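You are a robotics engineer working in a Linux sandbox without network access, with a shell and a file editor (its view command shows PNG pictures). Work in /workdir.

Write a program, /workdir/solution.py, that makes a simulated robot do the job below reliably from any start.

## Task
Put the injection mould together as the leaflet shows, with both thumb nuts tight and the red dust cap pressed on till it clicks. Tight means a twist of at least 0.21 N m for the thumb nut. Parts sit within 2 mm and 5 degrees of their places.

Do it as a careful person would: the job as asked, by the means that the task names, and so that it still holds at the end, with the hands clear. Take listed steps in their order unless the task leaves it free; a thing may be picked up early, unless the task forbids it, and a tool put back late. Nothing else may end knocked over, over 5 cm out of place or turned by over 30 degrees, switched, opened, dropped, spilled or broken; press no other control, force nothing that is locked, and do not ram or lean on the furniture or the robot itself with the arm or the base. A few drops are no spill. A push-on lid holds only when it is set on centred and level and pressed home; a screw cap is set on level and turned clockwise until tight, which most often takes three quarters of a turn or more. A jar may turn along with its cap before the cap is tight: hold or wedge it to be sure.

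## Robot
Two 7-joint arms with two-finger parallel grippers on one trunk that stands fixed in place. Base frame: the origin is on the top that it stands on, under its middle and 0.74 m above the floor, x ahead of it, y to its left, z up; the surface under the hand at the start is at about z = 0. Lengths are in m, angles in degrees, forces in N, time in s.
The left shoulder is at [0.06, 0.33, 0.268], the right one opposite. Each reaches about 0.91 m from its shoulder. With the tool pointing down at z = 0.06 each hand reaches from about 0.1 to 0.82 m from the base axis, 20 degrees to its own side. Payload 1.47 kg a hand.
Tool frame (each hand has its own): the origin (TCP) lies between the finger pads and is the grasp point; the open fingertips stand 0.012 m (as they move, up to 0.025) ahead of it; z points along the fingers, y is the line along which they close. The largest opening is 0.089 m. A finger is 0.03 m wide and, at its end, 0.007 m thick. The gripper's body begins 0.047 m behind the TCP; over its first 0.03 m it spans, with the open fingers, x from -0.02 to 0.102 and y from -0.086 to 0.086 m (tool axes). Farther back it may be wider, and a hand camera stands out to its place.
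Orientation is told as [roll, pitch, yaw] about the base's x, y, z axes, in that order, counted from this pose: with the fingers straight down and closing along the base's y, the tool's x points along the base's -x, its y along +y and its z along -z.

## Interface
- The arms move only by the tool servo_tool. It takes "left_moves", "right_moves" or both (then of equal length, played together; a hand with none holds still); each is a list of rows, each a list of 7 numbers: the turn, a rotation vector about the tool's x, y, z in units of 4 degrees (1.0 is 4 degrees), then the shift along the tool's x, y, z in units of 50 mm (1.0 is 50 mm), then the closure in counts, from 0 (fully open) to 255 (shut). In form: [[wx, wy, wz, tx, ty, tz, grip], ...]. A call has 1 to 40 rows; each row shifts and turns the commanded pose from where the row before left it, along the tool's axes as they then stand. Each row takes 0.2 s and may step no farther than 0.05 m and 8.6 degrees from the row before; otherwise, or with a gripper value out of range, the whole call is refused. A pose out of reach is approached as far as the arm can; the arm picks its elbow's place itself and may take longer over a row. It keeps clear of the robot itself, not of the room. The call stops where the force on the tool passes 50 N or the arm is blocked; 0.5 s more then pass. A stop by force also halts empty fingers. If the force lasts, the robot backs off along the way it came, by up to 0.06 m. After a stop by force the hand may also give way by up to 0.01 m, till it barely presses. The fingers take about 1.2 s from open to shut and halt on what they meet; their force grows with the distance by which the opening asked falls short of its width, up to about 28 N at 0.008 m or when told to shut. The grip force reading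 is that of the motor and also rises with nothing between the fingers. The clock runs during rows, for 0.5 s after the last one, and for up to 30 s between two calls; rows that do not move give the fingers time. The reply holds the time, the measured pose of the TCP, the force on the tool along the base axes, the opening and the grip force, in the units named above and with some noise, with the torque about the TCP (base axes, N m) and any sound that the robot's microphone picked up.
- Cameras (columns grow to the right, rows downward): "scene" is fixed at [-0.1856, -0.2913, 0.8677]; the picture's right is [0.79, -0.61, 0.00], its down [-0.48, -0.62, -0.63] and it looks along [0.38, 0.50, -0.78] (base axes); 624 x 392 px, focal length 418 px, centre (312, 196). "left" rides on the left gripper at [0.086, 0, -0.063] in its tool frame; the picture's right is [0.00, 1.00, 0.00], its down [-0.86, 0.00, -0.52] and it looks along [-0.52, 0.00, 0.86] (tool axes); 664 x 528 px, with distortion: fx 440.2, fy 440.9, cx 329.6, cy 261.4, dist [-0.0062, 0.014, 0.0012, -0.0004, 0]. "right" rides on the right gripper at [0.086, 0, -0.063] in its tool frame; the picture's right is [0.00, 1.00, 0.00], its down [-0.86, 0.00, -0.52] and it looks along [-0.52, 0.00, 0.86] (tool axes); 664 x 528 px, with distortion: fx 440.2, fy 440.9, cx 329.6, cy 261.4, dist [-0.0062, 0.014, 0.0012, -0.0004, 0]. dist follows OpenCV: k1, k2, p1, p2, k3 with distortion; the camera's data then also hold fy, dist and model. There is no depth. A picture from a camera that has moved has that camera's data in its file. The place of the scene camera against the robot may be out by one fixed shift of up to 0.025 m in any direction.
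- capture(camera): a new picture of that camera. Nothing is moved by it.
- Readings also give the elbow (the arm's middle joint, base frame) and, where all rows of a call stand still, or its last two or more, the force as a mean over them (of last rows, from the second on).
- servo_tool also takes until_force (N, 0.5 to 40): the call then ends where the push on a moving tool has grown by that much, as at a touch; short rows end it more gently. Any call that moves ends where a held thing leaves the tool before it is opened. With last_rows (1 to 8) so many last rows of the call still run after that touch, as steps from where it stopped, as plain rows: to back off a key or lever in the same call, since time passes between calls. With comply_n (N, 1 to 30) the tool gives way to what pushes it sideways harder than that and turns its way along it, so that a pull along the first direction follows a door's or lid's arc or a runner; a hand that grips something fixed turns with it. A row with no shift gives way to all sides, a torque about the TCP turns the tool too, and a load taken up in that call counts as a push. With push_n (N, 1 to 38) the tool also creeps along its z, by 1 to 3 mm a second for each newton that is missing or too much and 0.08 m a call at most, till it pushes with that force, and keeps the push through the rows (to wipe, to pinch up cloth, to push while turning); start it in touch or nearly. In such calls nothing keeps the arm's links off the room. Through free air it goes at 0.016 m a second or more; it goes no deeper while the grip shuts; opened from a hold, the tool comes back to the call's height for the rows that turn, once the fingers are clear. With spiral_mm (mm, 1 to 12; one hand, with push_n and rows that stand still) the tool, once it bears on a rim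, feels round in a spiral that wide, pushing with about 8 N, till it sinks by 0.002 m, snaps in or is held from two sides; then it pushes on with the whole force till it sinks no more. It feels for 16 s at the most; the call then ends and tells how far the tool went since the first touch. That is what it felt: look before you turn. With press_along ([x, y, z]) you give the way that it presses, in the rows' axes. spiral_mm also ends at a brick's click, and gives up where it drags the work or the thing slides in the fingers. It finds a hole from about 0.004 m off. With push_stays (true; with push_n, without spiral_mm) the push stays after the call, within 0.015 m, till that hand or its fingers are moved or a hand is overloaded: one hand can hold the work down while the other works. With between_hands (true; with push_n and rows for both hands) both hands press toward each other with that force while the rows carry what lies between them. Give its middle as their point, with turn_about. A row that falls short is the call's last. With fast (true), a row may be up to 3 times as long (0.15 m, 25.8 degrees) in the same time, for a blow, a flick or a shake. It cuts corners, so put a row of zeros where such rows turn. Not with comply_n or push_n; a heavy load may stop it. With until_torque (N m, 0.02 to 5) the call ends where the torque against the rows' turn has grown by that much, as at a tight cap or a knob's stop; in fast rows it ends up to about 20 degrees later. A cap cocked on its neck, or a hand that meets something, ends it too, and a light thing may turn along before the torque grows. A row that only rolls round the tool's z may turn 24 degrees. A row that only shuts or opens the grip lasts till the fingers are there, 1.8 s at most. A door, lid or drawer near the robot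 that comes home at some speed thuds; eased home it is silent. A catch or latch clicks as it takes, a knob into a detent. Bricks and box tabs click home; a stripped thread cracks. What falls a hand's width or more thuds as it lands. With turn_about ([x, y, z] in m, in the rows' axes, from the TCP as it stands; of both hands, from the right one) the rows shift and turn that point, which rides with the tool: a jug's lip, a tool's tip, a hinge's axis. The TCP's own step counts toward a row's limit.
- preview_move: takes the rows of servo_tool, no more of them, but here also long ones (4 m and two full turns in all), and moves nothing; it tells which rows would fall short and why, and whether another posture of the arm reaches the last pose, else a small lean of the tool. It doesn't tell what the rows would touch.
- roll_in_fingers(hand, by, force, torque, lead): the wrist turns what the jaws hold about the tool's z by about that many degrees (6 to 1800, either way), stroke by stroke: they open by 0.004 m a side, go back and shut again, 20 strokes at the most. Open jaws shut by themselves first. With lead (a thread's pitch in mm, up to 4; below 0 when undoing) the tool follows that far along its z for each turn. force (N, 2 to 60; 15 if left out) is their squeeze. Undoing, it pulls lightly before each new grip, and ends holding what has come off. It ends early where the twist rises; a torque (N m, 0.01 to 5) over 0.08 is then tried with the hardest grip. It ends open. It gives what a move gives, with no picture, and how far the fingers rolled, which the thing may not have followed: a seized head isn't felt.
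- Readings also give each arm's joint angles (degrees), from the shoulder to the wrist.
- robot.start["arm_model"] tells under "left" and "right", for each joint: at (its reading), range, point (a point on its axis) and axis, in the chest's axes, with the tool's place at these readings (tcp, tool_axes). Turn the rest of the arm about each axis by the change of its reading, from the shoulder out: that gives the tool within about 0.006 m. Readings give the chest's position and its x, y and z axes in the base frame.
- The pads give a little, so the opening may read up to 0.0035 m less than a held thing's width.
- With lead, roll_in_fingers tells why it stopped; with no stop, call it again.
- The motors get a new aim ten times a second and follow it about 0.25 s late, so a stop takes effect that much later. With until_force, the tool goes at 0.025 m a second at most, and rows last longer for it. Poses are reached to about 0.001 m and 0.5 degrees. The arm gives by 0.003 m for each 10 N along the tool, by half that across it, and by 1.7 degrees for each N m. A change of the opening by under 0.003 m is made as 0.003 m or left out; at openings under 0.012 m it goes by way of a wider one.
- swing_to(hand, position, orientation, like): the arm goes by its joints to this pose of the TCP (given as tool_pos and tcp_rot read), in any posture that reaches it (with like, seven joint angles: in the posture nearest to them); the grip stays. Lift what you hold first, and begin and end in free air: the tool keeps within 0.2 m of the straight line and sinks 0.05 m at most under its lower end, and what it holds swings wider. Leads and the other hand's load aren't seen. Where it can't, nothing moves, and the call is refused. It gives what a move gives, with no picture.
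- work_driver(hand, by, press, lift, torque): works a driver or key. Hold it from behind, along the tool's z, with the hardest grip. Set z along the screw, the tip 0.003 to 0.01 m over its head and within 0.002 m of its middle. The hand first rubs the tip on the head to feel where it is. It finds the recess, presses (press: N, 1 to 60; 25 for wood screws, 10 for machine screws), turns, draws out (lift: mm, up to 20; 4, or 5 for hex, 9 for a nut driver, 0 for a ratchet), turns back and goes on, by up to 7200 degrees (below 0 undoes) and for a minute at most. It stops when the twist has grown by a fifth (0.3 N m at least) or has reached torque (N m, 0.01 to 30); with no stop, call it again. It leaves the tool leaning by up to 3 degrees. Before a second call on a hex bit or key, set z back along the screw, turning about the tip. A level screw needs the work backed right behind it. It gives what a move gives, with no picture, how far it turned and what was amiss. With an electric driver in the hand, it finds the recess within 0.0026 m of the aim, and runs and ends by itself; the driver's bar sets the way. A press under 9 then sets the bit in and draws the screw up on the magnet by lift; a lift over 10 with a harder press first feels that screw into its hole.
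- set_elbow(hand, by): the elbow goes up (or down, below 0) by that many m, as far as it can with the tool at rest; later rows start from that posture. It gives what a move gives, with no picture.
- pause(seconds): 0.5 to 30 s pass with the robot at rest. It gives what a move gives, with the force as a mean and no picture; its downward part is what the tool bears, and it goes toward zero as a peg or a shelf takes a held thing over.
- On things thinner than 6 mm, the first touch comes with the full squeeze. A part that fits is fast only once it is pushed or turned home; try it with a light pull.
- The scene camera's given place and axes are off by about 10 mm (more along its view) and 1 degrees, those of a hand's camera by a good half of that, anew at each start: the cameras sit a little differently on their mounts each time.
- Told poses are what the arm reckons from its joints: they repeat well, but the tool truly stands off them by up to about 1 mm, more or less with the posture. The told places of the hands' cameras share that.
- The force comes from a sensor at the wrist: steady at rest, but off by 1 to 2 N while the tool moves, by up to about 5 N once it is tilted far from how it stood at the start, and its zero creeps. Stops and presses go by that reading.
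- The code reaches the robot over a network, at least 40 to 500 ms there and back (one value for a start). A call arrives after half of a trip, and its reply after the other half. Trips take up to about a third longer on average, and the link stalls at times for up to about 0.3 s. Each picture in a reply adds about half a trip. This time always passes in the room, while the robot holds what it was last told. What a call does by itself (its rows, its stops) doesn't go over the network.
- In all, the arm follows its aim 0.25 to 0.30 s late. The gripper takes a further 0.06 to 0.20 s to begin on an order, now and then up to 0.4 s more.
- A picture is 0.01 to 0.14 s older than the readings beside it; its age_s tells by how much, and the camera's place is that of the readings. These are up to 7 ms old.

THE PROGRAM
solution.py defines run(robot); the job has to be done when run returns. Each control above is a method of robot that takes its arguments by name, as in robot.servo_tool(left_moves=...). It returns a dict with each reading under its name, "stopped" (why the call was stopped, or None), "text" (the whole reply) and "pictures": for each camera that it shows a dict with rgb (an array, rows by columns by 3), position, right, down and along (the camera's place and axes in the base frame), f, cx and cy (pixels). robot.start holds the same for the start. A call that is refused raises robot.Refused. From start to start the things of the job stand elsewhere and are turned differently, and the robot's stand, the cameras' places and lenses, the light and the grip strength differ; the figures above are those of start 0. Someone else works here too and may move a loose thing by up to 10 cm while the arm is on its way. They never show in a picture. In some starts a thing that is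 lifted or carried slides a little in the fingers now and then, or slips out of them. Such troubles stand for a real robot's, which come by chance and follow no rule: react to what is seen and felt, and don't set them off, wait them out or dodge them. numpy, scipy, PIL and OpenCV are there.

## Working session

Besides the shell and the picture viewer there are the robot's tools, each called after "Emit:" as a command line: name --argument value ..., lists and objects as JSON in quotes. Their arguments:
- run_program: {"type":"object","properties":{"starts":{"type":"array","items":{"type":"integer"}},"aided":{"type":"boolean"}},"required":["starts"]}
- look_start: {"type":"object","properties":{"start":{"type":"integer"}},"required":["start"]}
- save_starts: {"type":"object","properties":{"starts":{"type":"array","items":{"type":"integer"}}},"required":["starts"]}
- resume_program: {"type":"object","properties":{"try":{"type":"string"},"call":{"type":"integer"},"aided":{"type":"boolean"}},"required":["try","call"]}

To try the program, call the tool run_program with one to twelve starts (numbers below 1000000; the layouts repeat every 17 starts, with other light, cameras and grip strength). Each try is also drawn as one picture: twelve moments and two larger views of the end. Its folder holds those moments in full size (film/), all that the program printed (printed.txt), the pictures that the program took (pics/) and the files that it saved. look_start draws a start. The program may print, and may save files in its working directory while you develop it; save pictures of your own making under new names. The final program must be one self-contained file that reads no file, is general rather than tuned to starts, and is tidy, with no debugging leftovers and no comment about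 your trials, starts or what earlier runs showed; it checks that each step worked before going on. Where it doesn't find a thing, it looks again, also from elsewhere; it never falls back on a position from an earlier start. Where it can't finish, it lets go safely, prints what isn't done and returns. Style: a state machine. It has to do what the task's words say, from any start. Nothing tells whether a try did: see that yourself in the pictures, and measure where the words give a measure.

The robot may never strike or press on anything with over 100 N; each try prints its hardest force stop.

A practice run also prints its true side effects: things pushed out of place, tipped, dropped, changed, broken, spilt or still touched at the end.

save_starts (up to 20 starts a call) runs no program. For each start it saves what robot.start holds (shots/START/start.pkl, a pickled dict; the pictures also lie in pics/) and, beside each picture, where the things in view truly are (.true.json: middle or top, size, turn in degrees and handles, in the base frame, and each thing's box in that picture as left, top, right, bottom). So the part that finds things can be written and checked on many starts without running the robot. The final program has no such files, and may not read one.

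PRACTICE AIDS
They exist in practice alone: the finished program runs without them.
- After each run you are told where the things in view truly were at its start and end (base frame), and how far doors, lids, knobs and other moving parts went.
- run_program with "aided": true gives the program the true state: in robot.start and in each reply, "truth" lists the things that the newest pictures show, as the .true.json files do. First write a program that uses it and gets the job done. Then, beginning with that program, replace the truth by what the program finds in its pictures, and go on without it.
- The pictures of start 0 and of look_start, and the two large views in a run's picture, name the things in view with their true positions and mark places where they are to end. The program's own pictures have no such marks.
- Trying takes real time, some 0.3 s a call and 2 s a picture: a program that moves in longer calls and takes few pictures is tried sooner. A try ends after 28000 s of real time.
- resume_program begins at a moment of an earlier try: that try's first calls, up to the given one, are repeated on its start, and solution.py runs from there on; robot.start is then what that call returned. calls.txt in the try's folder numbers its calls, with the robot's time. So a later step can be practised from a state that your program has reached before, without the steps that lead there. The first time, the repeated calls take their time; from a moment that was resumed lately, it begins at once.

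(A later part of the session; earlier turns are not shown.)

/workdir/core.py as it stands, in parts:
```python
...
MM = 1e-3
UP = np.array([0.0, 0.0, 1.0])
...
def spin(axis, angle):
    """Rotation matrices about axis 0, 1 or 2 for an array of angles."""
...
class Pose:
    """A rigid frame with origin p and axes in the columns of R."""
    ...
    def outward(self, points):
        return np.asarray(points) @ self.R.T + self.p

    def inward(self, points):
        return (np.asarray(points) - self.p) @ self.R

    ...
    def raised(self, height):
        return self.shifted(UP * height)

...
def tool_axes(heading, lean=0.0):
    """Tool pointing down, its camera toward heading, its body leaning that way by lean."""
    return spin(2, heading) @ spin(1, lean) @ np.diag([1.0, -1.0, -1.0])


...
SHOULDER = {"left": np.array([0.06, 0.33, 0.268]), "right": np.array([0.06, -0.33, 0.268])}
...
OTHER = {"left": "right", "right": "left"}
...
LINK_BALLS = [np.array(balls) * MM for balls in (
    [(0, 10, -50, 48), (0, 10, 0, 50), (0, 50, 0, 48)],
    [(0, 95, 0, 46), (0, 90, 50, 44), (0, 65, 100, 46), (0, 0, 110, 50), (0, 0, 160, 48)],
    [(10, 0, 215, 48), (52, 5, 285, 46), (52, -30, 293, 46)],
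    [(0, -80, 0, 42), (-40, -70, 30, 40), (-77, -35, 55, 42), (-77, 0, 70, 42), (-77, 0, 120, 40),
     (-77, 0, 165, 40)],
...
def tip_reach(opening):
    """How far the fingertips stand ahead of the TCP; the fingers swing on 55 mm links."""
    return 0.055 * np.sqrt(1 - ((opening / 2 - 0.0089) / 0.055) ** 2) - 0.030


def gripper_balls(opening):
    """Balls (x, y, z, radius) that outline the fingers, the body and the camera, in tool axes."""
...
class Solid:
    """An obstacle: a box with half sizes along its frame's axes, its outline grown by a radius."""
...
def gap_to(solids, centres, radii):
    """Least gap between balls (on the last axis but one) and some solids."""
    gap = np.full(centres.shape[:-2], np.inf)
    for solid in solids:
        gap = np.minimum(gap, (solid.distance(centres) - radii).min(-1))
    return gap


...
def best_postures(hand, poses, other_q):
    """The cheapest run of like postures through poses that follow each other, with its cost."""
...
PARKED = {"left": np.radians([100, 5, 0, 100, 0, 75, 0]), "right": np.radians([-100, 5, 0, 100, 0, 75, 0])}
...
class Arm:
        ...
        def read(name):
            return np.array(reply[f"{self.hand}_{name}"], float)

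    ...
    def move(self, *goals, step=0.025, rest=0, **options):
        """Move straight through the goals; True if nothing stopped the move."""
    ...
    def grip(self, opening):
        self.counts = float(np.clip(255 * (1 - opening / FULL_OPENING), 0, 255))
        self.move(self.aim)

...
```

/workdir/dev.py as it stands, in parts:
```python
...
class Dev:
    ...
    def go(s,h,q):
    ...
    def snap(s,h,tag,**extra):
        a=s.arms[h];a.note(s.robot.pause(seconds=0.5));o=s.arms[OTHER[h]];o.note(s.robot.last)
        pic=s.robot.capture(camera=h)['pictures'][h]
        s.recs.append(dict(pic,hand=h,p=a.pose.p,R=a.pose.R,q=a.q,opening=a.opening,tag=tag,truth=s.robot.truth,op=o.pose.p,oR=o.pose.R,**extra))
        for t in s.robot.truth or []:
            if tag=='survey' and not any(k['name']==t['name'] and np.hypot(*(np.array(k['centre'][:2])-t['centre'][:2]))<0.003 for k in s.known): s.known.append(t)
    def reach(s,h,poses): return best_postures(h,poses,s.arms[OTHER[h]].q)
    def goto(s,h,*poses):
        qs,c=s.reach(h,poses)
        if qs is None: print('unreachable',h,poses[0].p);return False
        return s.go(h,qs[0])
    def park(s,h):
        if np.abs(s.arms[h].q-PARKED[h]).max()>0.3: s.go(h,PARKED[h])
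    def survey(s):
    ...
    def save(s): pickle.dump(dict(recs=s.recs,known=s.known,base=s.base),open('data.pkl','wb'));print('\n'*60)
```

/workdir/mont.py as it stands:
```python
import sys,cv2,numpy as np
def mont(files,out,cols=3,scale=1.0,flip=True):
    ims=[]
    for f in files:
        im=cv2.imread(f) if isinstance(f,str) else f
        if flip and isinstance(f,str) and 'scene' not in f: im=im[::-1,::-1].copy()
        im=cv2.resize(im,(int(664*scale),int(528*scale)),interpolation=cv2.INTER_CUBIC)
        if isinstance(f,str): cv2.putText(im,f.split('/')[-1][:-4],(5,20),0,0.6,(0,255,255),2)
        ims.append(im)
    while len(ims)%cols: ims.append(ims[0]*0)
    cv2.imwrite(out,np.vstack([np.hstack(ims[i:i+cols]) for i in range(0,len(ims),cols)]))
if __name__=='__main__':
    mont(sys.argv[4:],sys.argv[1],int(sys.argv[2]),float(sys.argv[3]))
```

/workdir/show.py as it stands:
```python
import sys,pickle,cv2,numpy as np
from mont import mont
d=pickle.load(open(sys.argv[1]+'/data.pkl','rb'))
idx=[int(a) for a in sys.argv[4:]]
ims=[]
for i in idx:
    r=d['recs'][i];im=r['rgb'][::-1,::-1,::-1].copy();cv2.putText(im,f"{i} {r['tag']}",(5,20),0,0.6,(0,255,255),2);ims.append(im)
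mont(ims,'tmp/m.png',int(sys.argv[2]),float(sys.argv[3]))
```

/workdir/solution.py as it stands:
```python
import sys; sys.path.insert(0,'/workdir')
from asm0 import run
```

View /workdir/tmp/m.png

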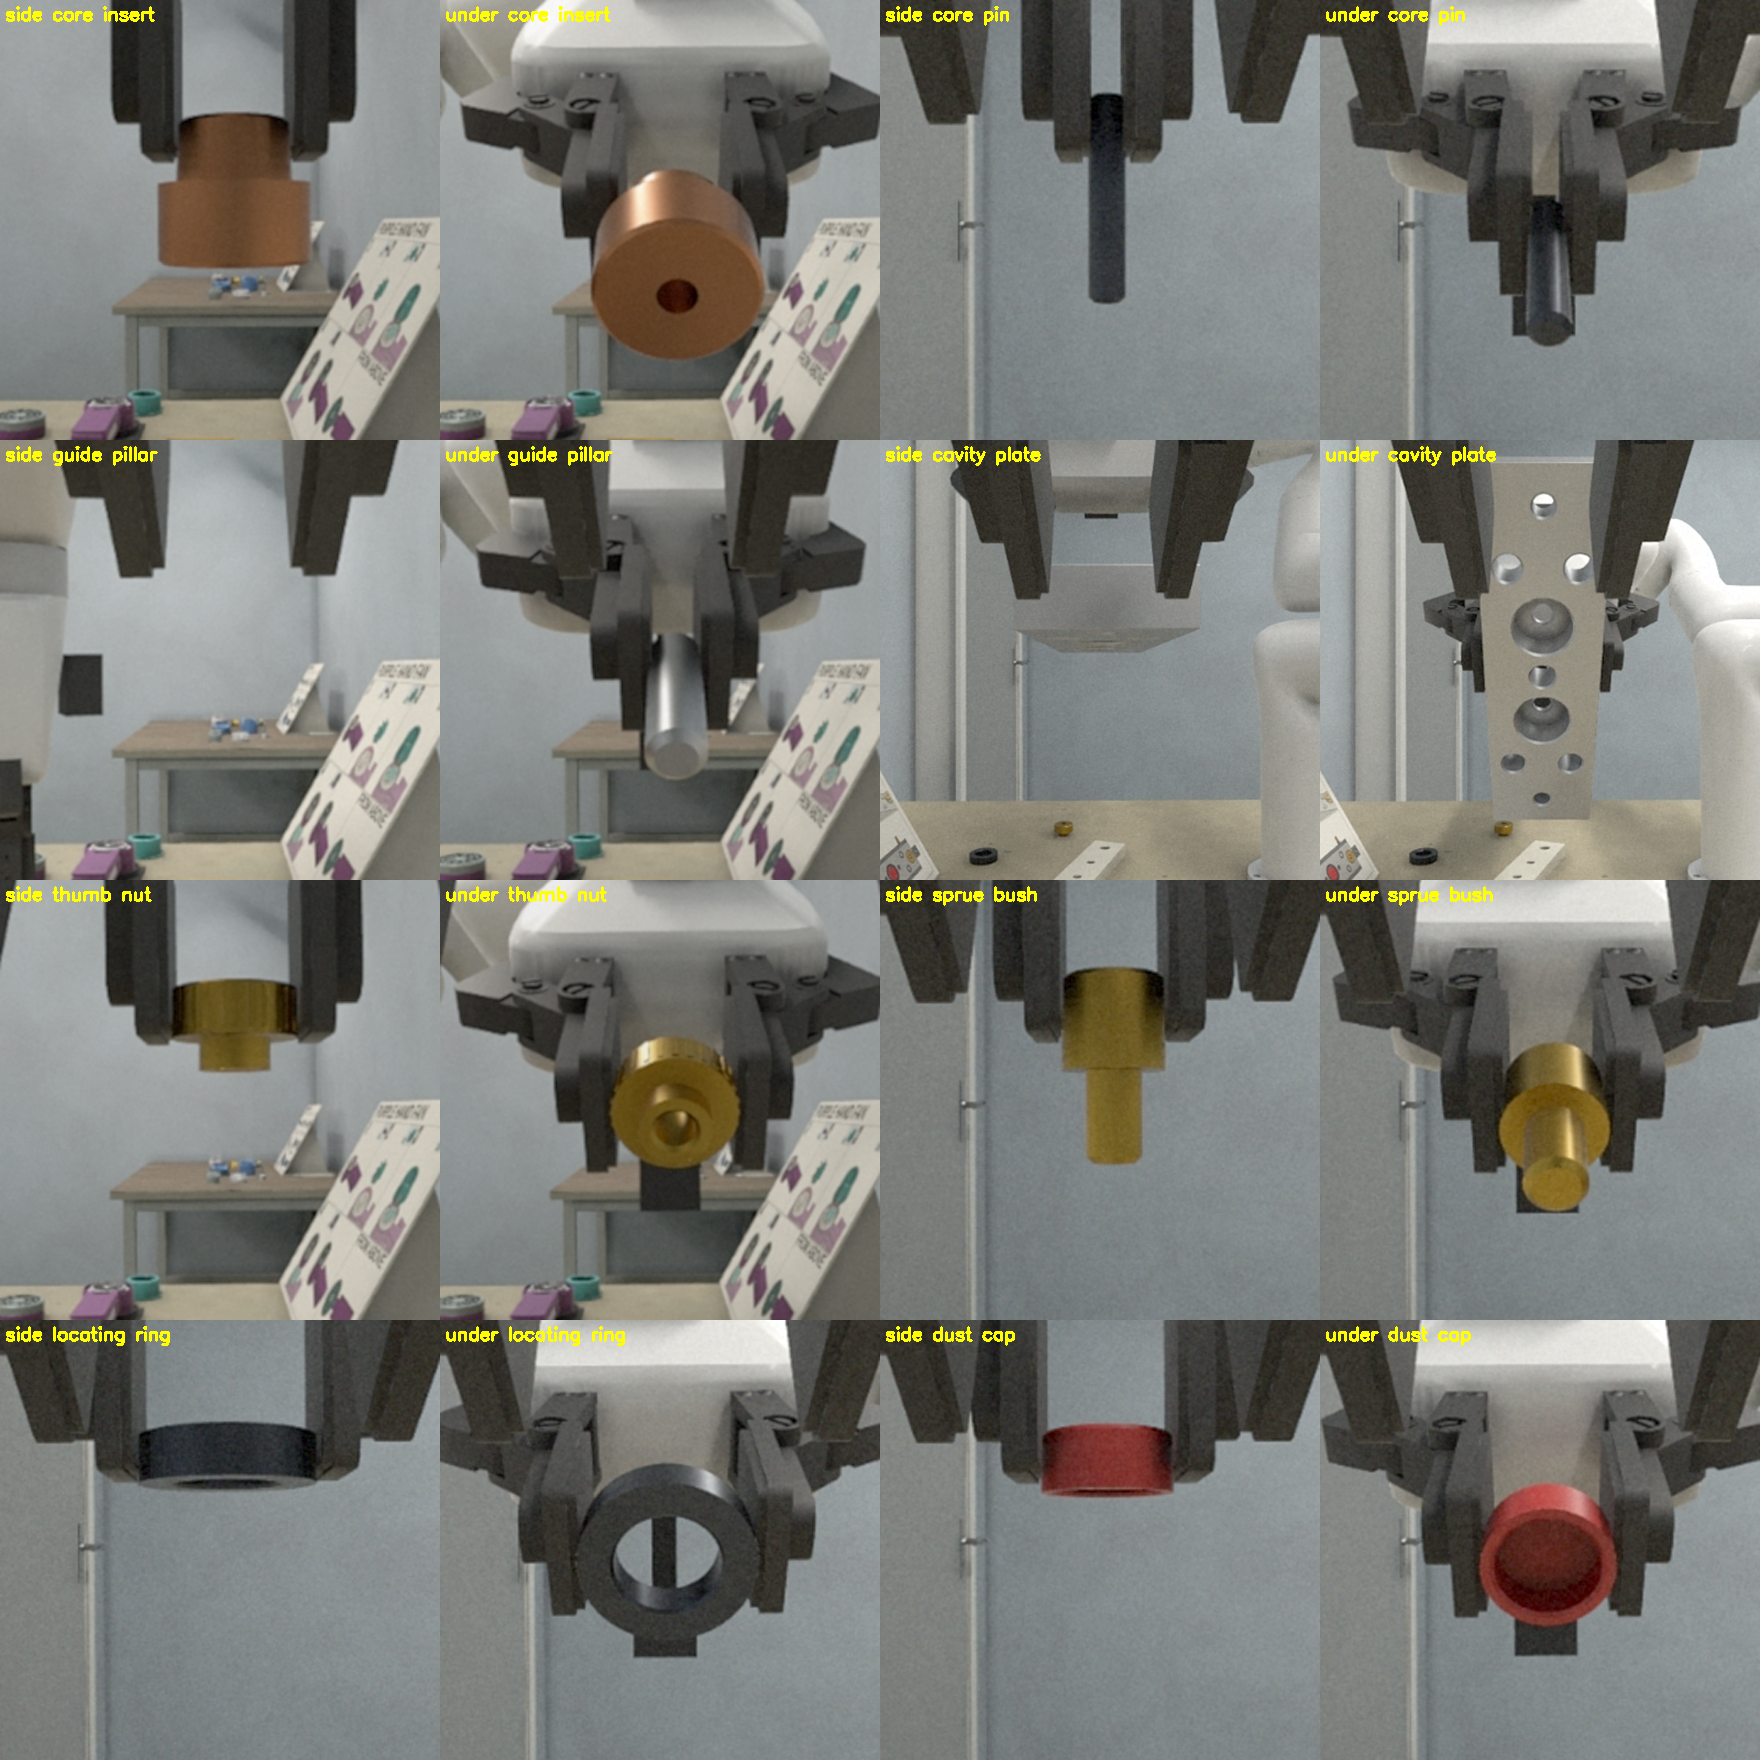

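```bash
cd /workdir && python3 -c "
import pickle
d=pickle.load(open('runs/006_start6/data.pkl','rb'))
print(' '.join(f\"{i}:{r['tag'].replace(' ','_')}\" for i,r in enumerate(d['recs']) if i>=100 and i<116 or 24<=i<35))
for i in list(range(102,113))+list(range(24,35)):
  r=d['recs'][i]
  print(i,r['tag'],(r['p']*1e3).round(1),[(t['centre'],t['tilt'],t['yaw']) for t in r['truth'] if t['name']==r['tag'].split(' ',1)[1]][:1])
"; python3 show.py runs/006_start6 4 0.7 104 105 108 109 110 111 112 27 30 31 32 33
```

```text
24:hover_core_insert 25:close_core_insert 26:gripped_core_insert 27:lifted_core_insert 28:side_core_insert 29:under_core_insert 30:over_core_insert 31:near_core_insert 32:touch_core_insert 33:released_core_insert 34:placed_core_insert 100:released_guide_pillar 101:placed_guide_pillar 102:hover_cavity_plate 103:close_cavity_plate 104:gripped_cavity_plate 105:lifted_cavity_plate 106:side_cavity_plate 107:under_cavity_plate 108:over_cavity_plate 109:near_cavity_plate 110:touch_cavity_plate 111:released_cavity_plate 112:placed_cavity_plate 113:hover_thumb_nut 114:close_thumb_nut 115:gripped_thumb_nut
102 hover cavity plate [368.8 -73.  150.4] [([0.368, -0.073, 0.01], 0, -90.0)]
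103 close cavity plate [368.3 -73.6  89.9] [([0.368, -0.073, 0.01], 0, -90.0)]
104 gripped cavity plate [368.  -73.5  25.2] [([0.368, -0.073, 0.01], 0, -90.0)]
105 lifted cavity plate [368.4 -73.6 149.9] [([0.368, -0.073, 0.135], 0, -90.0)]
106 side cavity plate [299.8 152.4 300. ] [([0.3, -0.001, 0.281], 0, 90.0)]
107 under cavity plate [299.9 152.4 300.1] [([0.3, -0.004, 0.26], 60, 91.0)]
108 over cavity plate [280.8 -80.4 159.8] [([0.281, -0.081, 0.141], 0, 90.0)]
109 near cavity plate [280.1 -80.5 104.9] [([0.28, -0.081, 0.086], 0, 90.0)]
110 touch cavity plate [280.2 -80.2  58.9] [([0.28, -0.081, 0.04], 0, 90.0)]
111 released cavity plate [280.9 -79.   58.6] [([0.281, -0.079, 0.04], 0, 90.0)]
112 placed cavity plate [279.  -81.1 130.1] [([0.281, -0.079, 0.04], 0, 90.0)]
24 hover core insert [337.5 170.9 149.6] [([0.338, 0.171, 0.016], 0, 129.0)]
25 close core insert [337.7 170.9  89.9] [([0.338, 0.171, 0.016], 0, 129.0)]
26 gripped core insert [337.3 171.8  46.8] [([0.338, 0.171, 0.016], 0, 129.0)]
27 lifted core insert [337.5 171.3 150.2] [([0.338, 0.171, 0.119], 0, 129.0)]
28 side core insert [299.8 -61.5 299.4] [([0.301, -0.001, 0.268], 0, 176.0)]
29 under core insert [299.8 -61.5 299.4] [([0.301, -0.008, 0.254], 60, 178.0)]
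30 over core insert [280.1 -52.6 160. ] [([0.281, -0.052, 0.127], 0, -4.0)]
31 near core insert [279.5 -53.   85.1] [([0.28, -0.053, 0.052], 0, -4.0)]
32 touch core insert [279.3 -53.2  60.8] [([0.28, -0.053, 0.028], 0, -4.0)]
33 released core insert [279.4 -53.3  60.8] [([0.28, -0.053, 0.028], 0, -4.0)]
34 placed core insert [280.1 -52.2 109. ] [([0.28, -0.053, 0.028], 0, -4.0)]
```

View /workdir/tmp/m.png

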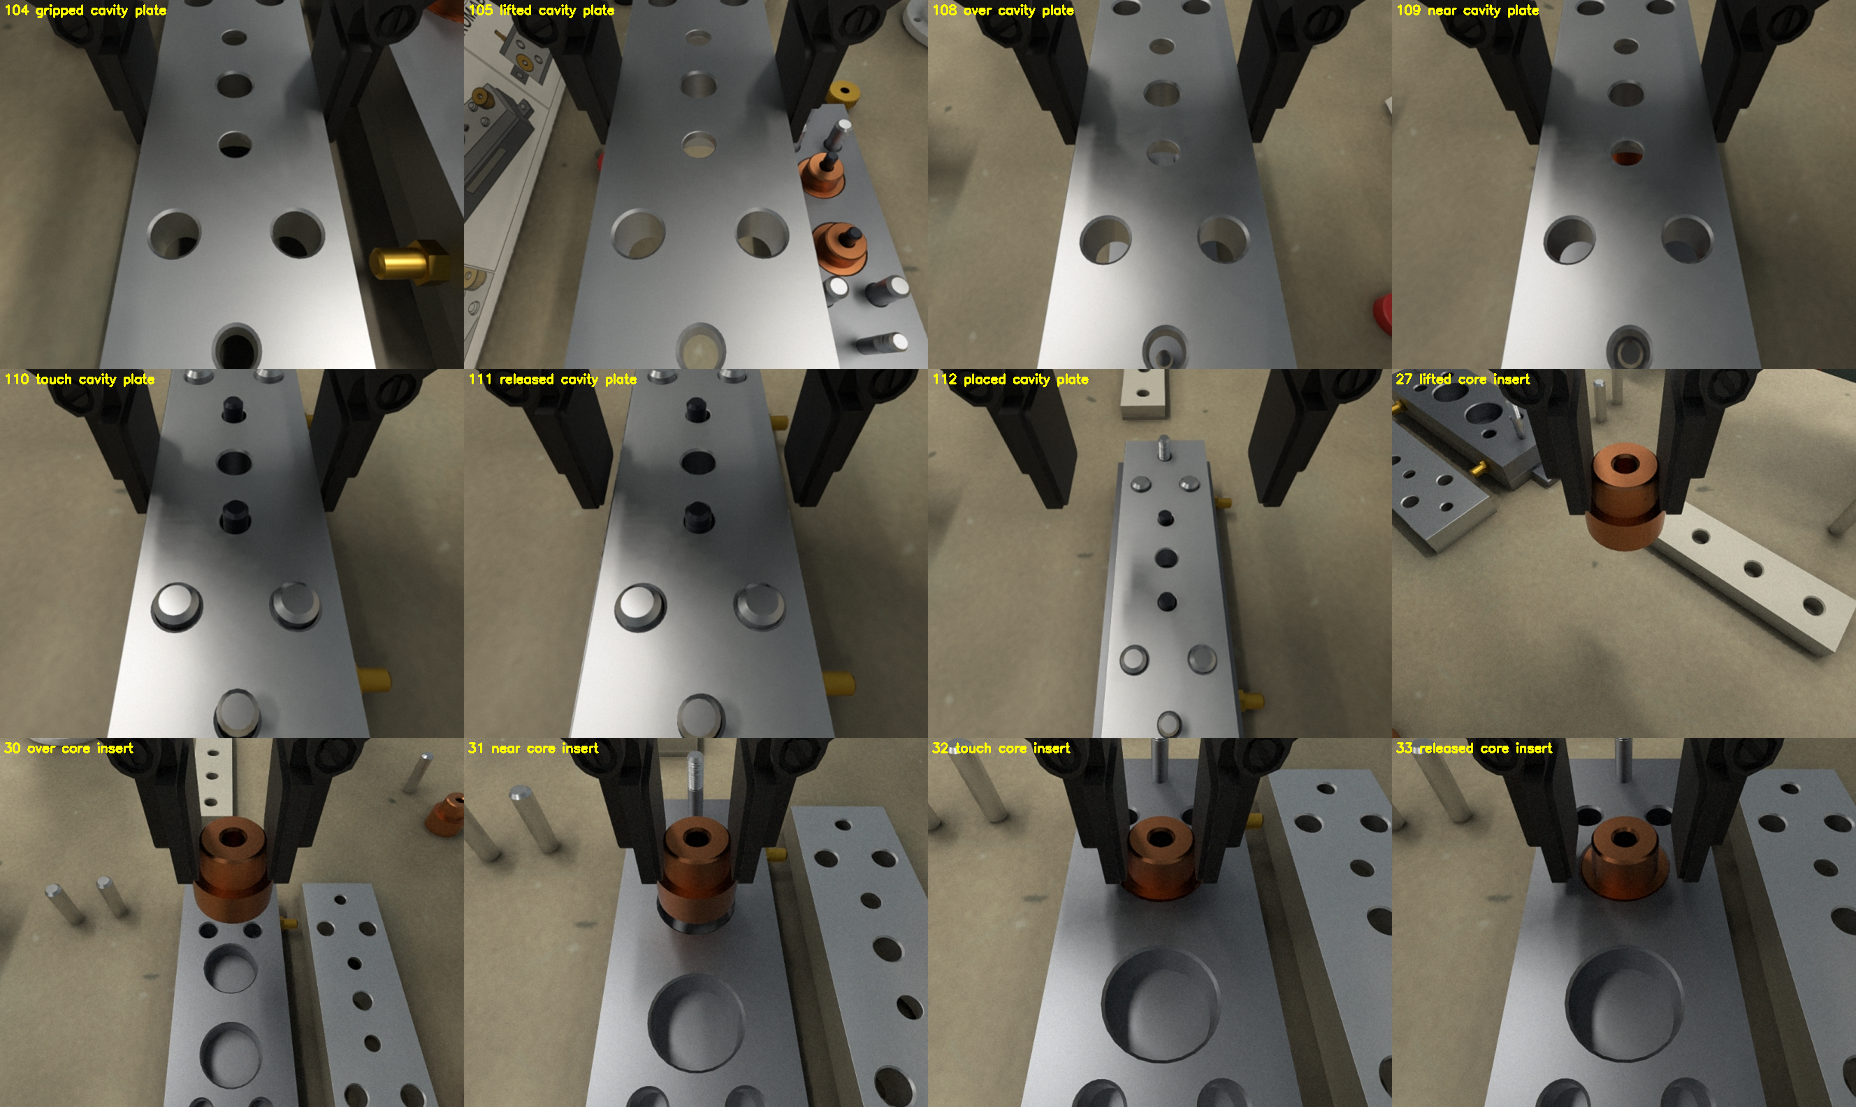

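```bash
cd /workdir && ls runs/006_start6/pics | sed -n '5,14p' | tr '\n' ' '; head -12 runs/006_start6/calls.txt; python3 - <<'E'
s=open('dev.py').read()
s=s.replace("s.recs.append(dict(pic,hand=h,","s.recs.append(dict({k:v for k,v in pic.items() if k!='rgb'},call=s.robot.n,counts=a.counts,hand=h,")
open('dev.py','w').write(s)
E
cat > asm1.py <<'E'
from dev import *
# name, width, tip height above foot, seats (x,y,entry z of the foot, seat z)
STEPS=[('core insert',25,20,[(0,27,30,12),(0,-27,30,12)]),('core pin',8,34,[(0,27,44,12),(0,-27,44,12)]),
('guide pillar',12,27,[(16,56,30,12),(-16,56,30,12),(16,-56,30,12),(-16,-56,30,12)]),('cavity plate',58,3,[(0,0,68,30)]),
('thumb nut',28,5,[(0,83,68,58),(0,-83,68,58)]),('sprue bush',22,24,[(0,0,50,30.5)]),('locating ring',38,2,[(0,0,71,50)]),('dust cap',28,2,[(0,0,71,60.5)])]
def run(robot):
    t0=time.time();d=Dev(robot);d.survey()
    try: work(d)
    finally: d.save()
def inhand(d,a,name):
    ts=[t for t in d.robot.truth if t['name']==name]
    if not ts: return 'unseen'
    t=min(ts,key=lambda t:np.linalg.norm(t['centre']-a.pose.p))
    return f"{a.pose.inward(t['centre'])*1e3} tilt {t['tilt']} open {a.opening*1e3:.1f}"
def work(d):
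    for h in('left','right'):
        for hd,z in((0,0.15),(90,0.15),(180,0.15),(270,0.15),(45,0.22),(225,0.22)):
            if d.goto(h,Pose(d.base+UP*z,tool_axes(np.radians(hd)))): d.snap(h,'calib')
        d.park(h)
    for name,w,tip,seats in STEPS:
        parts=[k for k in d.known if k['name']==name]
        if len(parts)!=len(seats): print('!! COUNT',name,[p['centre'] for p in parts])
        for i,(k,seat) in enumerate(zip(parts,seats)):
          for attempt in range(3):
            if one(d,name,w,tip,k,seat): break
          else: print('!! GAVE UP',name)
    for hd in (0,90,180,270): 
        if d.goto(d.h,Pose(d.base+UP*0.17,tool_axes(np.radians(hd)))): d.snap(d.h,'final')
    d.park(d.h)
def moved(d,k):
    ts=[t for t in d.robot.truth if t['name']==k['name'] and not any(o is not k and o['name']==k['name'] and np.linalg.norm(np.array(o['centre'])-t['centre'])<0.004 for o in d.known)]
    if not ts: print('!! NOT IN VIEW',k['name']);return None
    t=min(ts,key=lambda t:np.linalg.norm(np.array(t['centre'])-k['centre']))
    sh=(np.array(t['centre'])-k['centre'])*1e3
    if np.linalg.norm(sh)>1.5:
        print('!! MOVED',k['name'],sh,t['yaw']-k['yaw'],t['tilt'],t['foot_top_z']);k.update(t);return True
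    return False
def search(d,h,k):
    for hd in(90,270,0,180):
        if d.goto(h,Pose([max(0.28,min(0.36,k['centre'][0])),k['centre'][1],0.28],tool_axes(np.radians(hd)))):
            d.snap(h,'search '+k['name'])
            if moved(d,k) is not None: return
def one(d,name,w,tip,k,seat):
            if k['tilt']>20: print('!! LYING',k);return True
            foot=np.array([*k['centre'][:2],k['foot_top_z'][0]]);up=tip*MM+tip_reach(w*MM)
            best=[]
            for h in('left','right'):
                for hd in(range(0,360,20) if name!='cavity plate' else (k['yaw'],k['yaw']+180)):
                    ps=[Pose(foot+UP*z,tool_axes(np.radians(hd))) for z in(0.15,0.09,up)]
                    g=min(gap_to(d.walls,p.outward(LINK_BALLS[-1][:,:3]),LINK_BALLS[-1][:,3]) for p in ps)
                    if g<0.012: continue
                    qs,c=best_postures(h,ps,PARKED[OTHER[h]])
                    others=[Solid(Pose(o['centre'],spin(2,np.radians(o['yaw']))),np.array(o['size'])/2) for o in d.known if o is not k and 'leaflet' not in o['name']]+[Solid(Pose(d.base),[.036,.1,.03])]
                    B=gripper_balls(w*MM+0.014);g=gap_to(others,ps[-1].outward(B[:,:3]),B[:,3])
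                    if qs is not None and np.isfinite(c): best.append((c+0.3*np.linalg.norm(foot-SHOULDER[h])+200*max(0,0.006-g),h,hd,qs,ps,g))
            if not best: print('!! UNREACH',k);return True
            c,h,hd,qs,ps,g=min(best,key=lambda b:b[0]);a=d.arms[h];o=OTHER[h];d.h=h
            print('==',d.robot.n,name,h,hd,'%.2f'%c,foot*1e3,'gap %.0f'%(g*1e3))
            d.park(o)
            if not d.go(h,qs[0]): print('!! NOGO');return True
            a.grip(w*MM+0.014);d.snap(h,'hover '+name)
            m=moved(d,k)
            if m is None: search(d,h,k);return False
            if m: return False
            a.move(ps[0].raised(-0.06));d.snap(h,'close '+name)
            if moved(d,k): a.move(ps[0]);return False
            a.move(ps[-1],until_force=8)
            if a.stopped: print('!! down',a.stopped,(a.pose.p-ps[-1].p)*1e3)
            a.grip(0);d.snap(h,'gripped '+name);print(' gripped',inhand(d,a,name));z0=a.pose.p[2]-foot[2]
            a.move(ps[0])
            if a.stopped: print('!! lift',a.stopped)
            d.snap(h,'lifted '+name);print(' lifted ',inhand(d,a,name))
            def lost():
                if a.opening>w*MM-0.004: return False
                print('!! LOST',a.text[-300:].split('chest axes')[-1]);a.grip(0.06);k0=list(k['centre'])
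                if moved(d,k) is None: search(d,h,k)
                return True
            if lost(): return False
            tgt=d.base+np.array(seat[:3])*MM
            best=[]
            for hd in(90,270):
                ps=[Pose([*tgt[:2],z],tool_axes(np.radians(hd))) for z in(0.16,tgt[2]+up+0.012,seat[3]*MM+up-0.008)]
                qs,c=d.reach(h,ps)
                if qs is not None: best.append((c,qs,ps))
            c,qs,ps=min(best,key=lambda b:b[0]);d.go(h,qs[0])
            if a.stopped: print('!! carry',a.stopped)
            d.snap(h,'over '+name);print(' over   ',inhand(d,a,name))
            if lost(): return False
            a.move(ps[1])
            if a.stopped: print('!! near',a.stopped)
            d.snap(h,'near '+name);f0=a.force;print(' near   ',inhand(d,a,name))
            if lost(): return False
            a.move(ps[2],until_force=8,step=0.005);print(' touch',(a.stopped or '')[:70],'foot',(a.pose.p-UP*z0-d.base)*1e3-[0,0,seat[3]],a.force-f0)
            a.move(a.aim,rest=8,push_n=30 if name=='dust cap' else 10);print(' push',a.stopped,'foot',(a.pose.p-UP*z0-d.base)*1e3-[0,0,seat[3]],a.force-f0,a.text.split('chest axes')[1].split('\n')[1:]);a.aim=Pose(a.pose.p,a.aim.R)
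            d.snap(h,'pushed '+name);print(' pushed ',inhand(d,a,name))
            a.grip(w*MM+0.012);a.move(ps[1].raised(0.02));d.snap(h,'placed '+name);a.move(ps[0])
            t=min([t for t in d.robot.truth if t['name']==name],key=lambda t:np.linalg.norm(t['centre']-tgt));k.update(t)
            e=np.r_[(t['centre']-tgt)[:2]*1e3,t['foot_top_z'][0]*1e3-seat[3]]
            print(' placed',e,t['tilt'],'!! OFF' if np.abs(e).max()>1.6 or t['tilt']>3 else '')
            return True
E
echo "import sys; sys.path.insert(0,'/workdir')
from asm1 import run" > solution.py; python3 -c "import asm1"
```

```text
000_scene.json 000_scene.png 009_left.json 009_left.png 013_left.json 013_left.png 016_left.json 016_left.png 020_left.json 020_left.png 1 2.6 s swing_to
2 5.2 s swing_to
3 7.9 s swing_to
4 10.4 s swing_to
5 13.1 s swing_to
6 14.4 s pause
7 14.6 s capture
8 17.2 s swing_to
9 18.5 s pause
10 18.7 s capture
11 20.7 s swing_to
12 21.9 s pause
```

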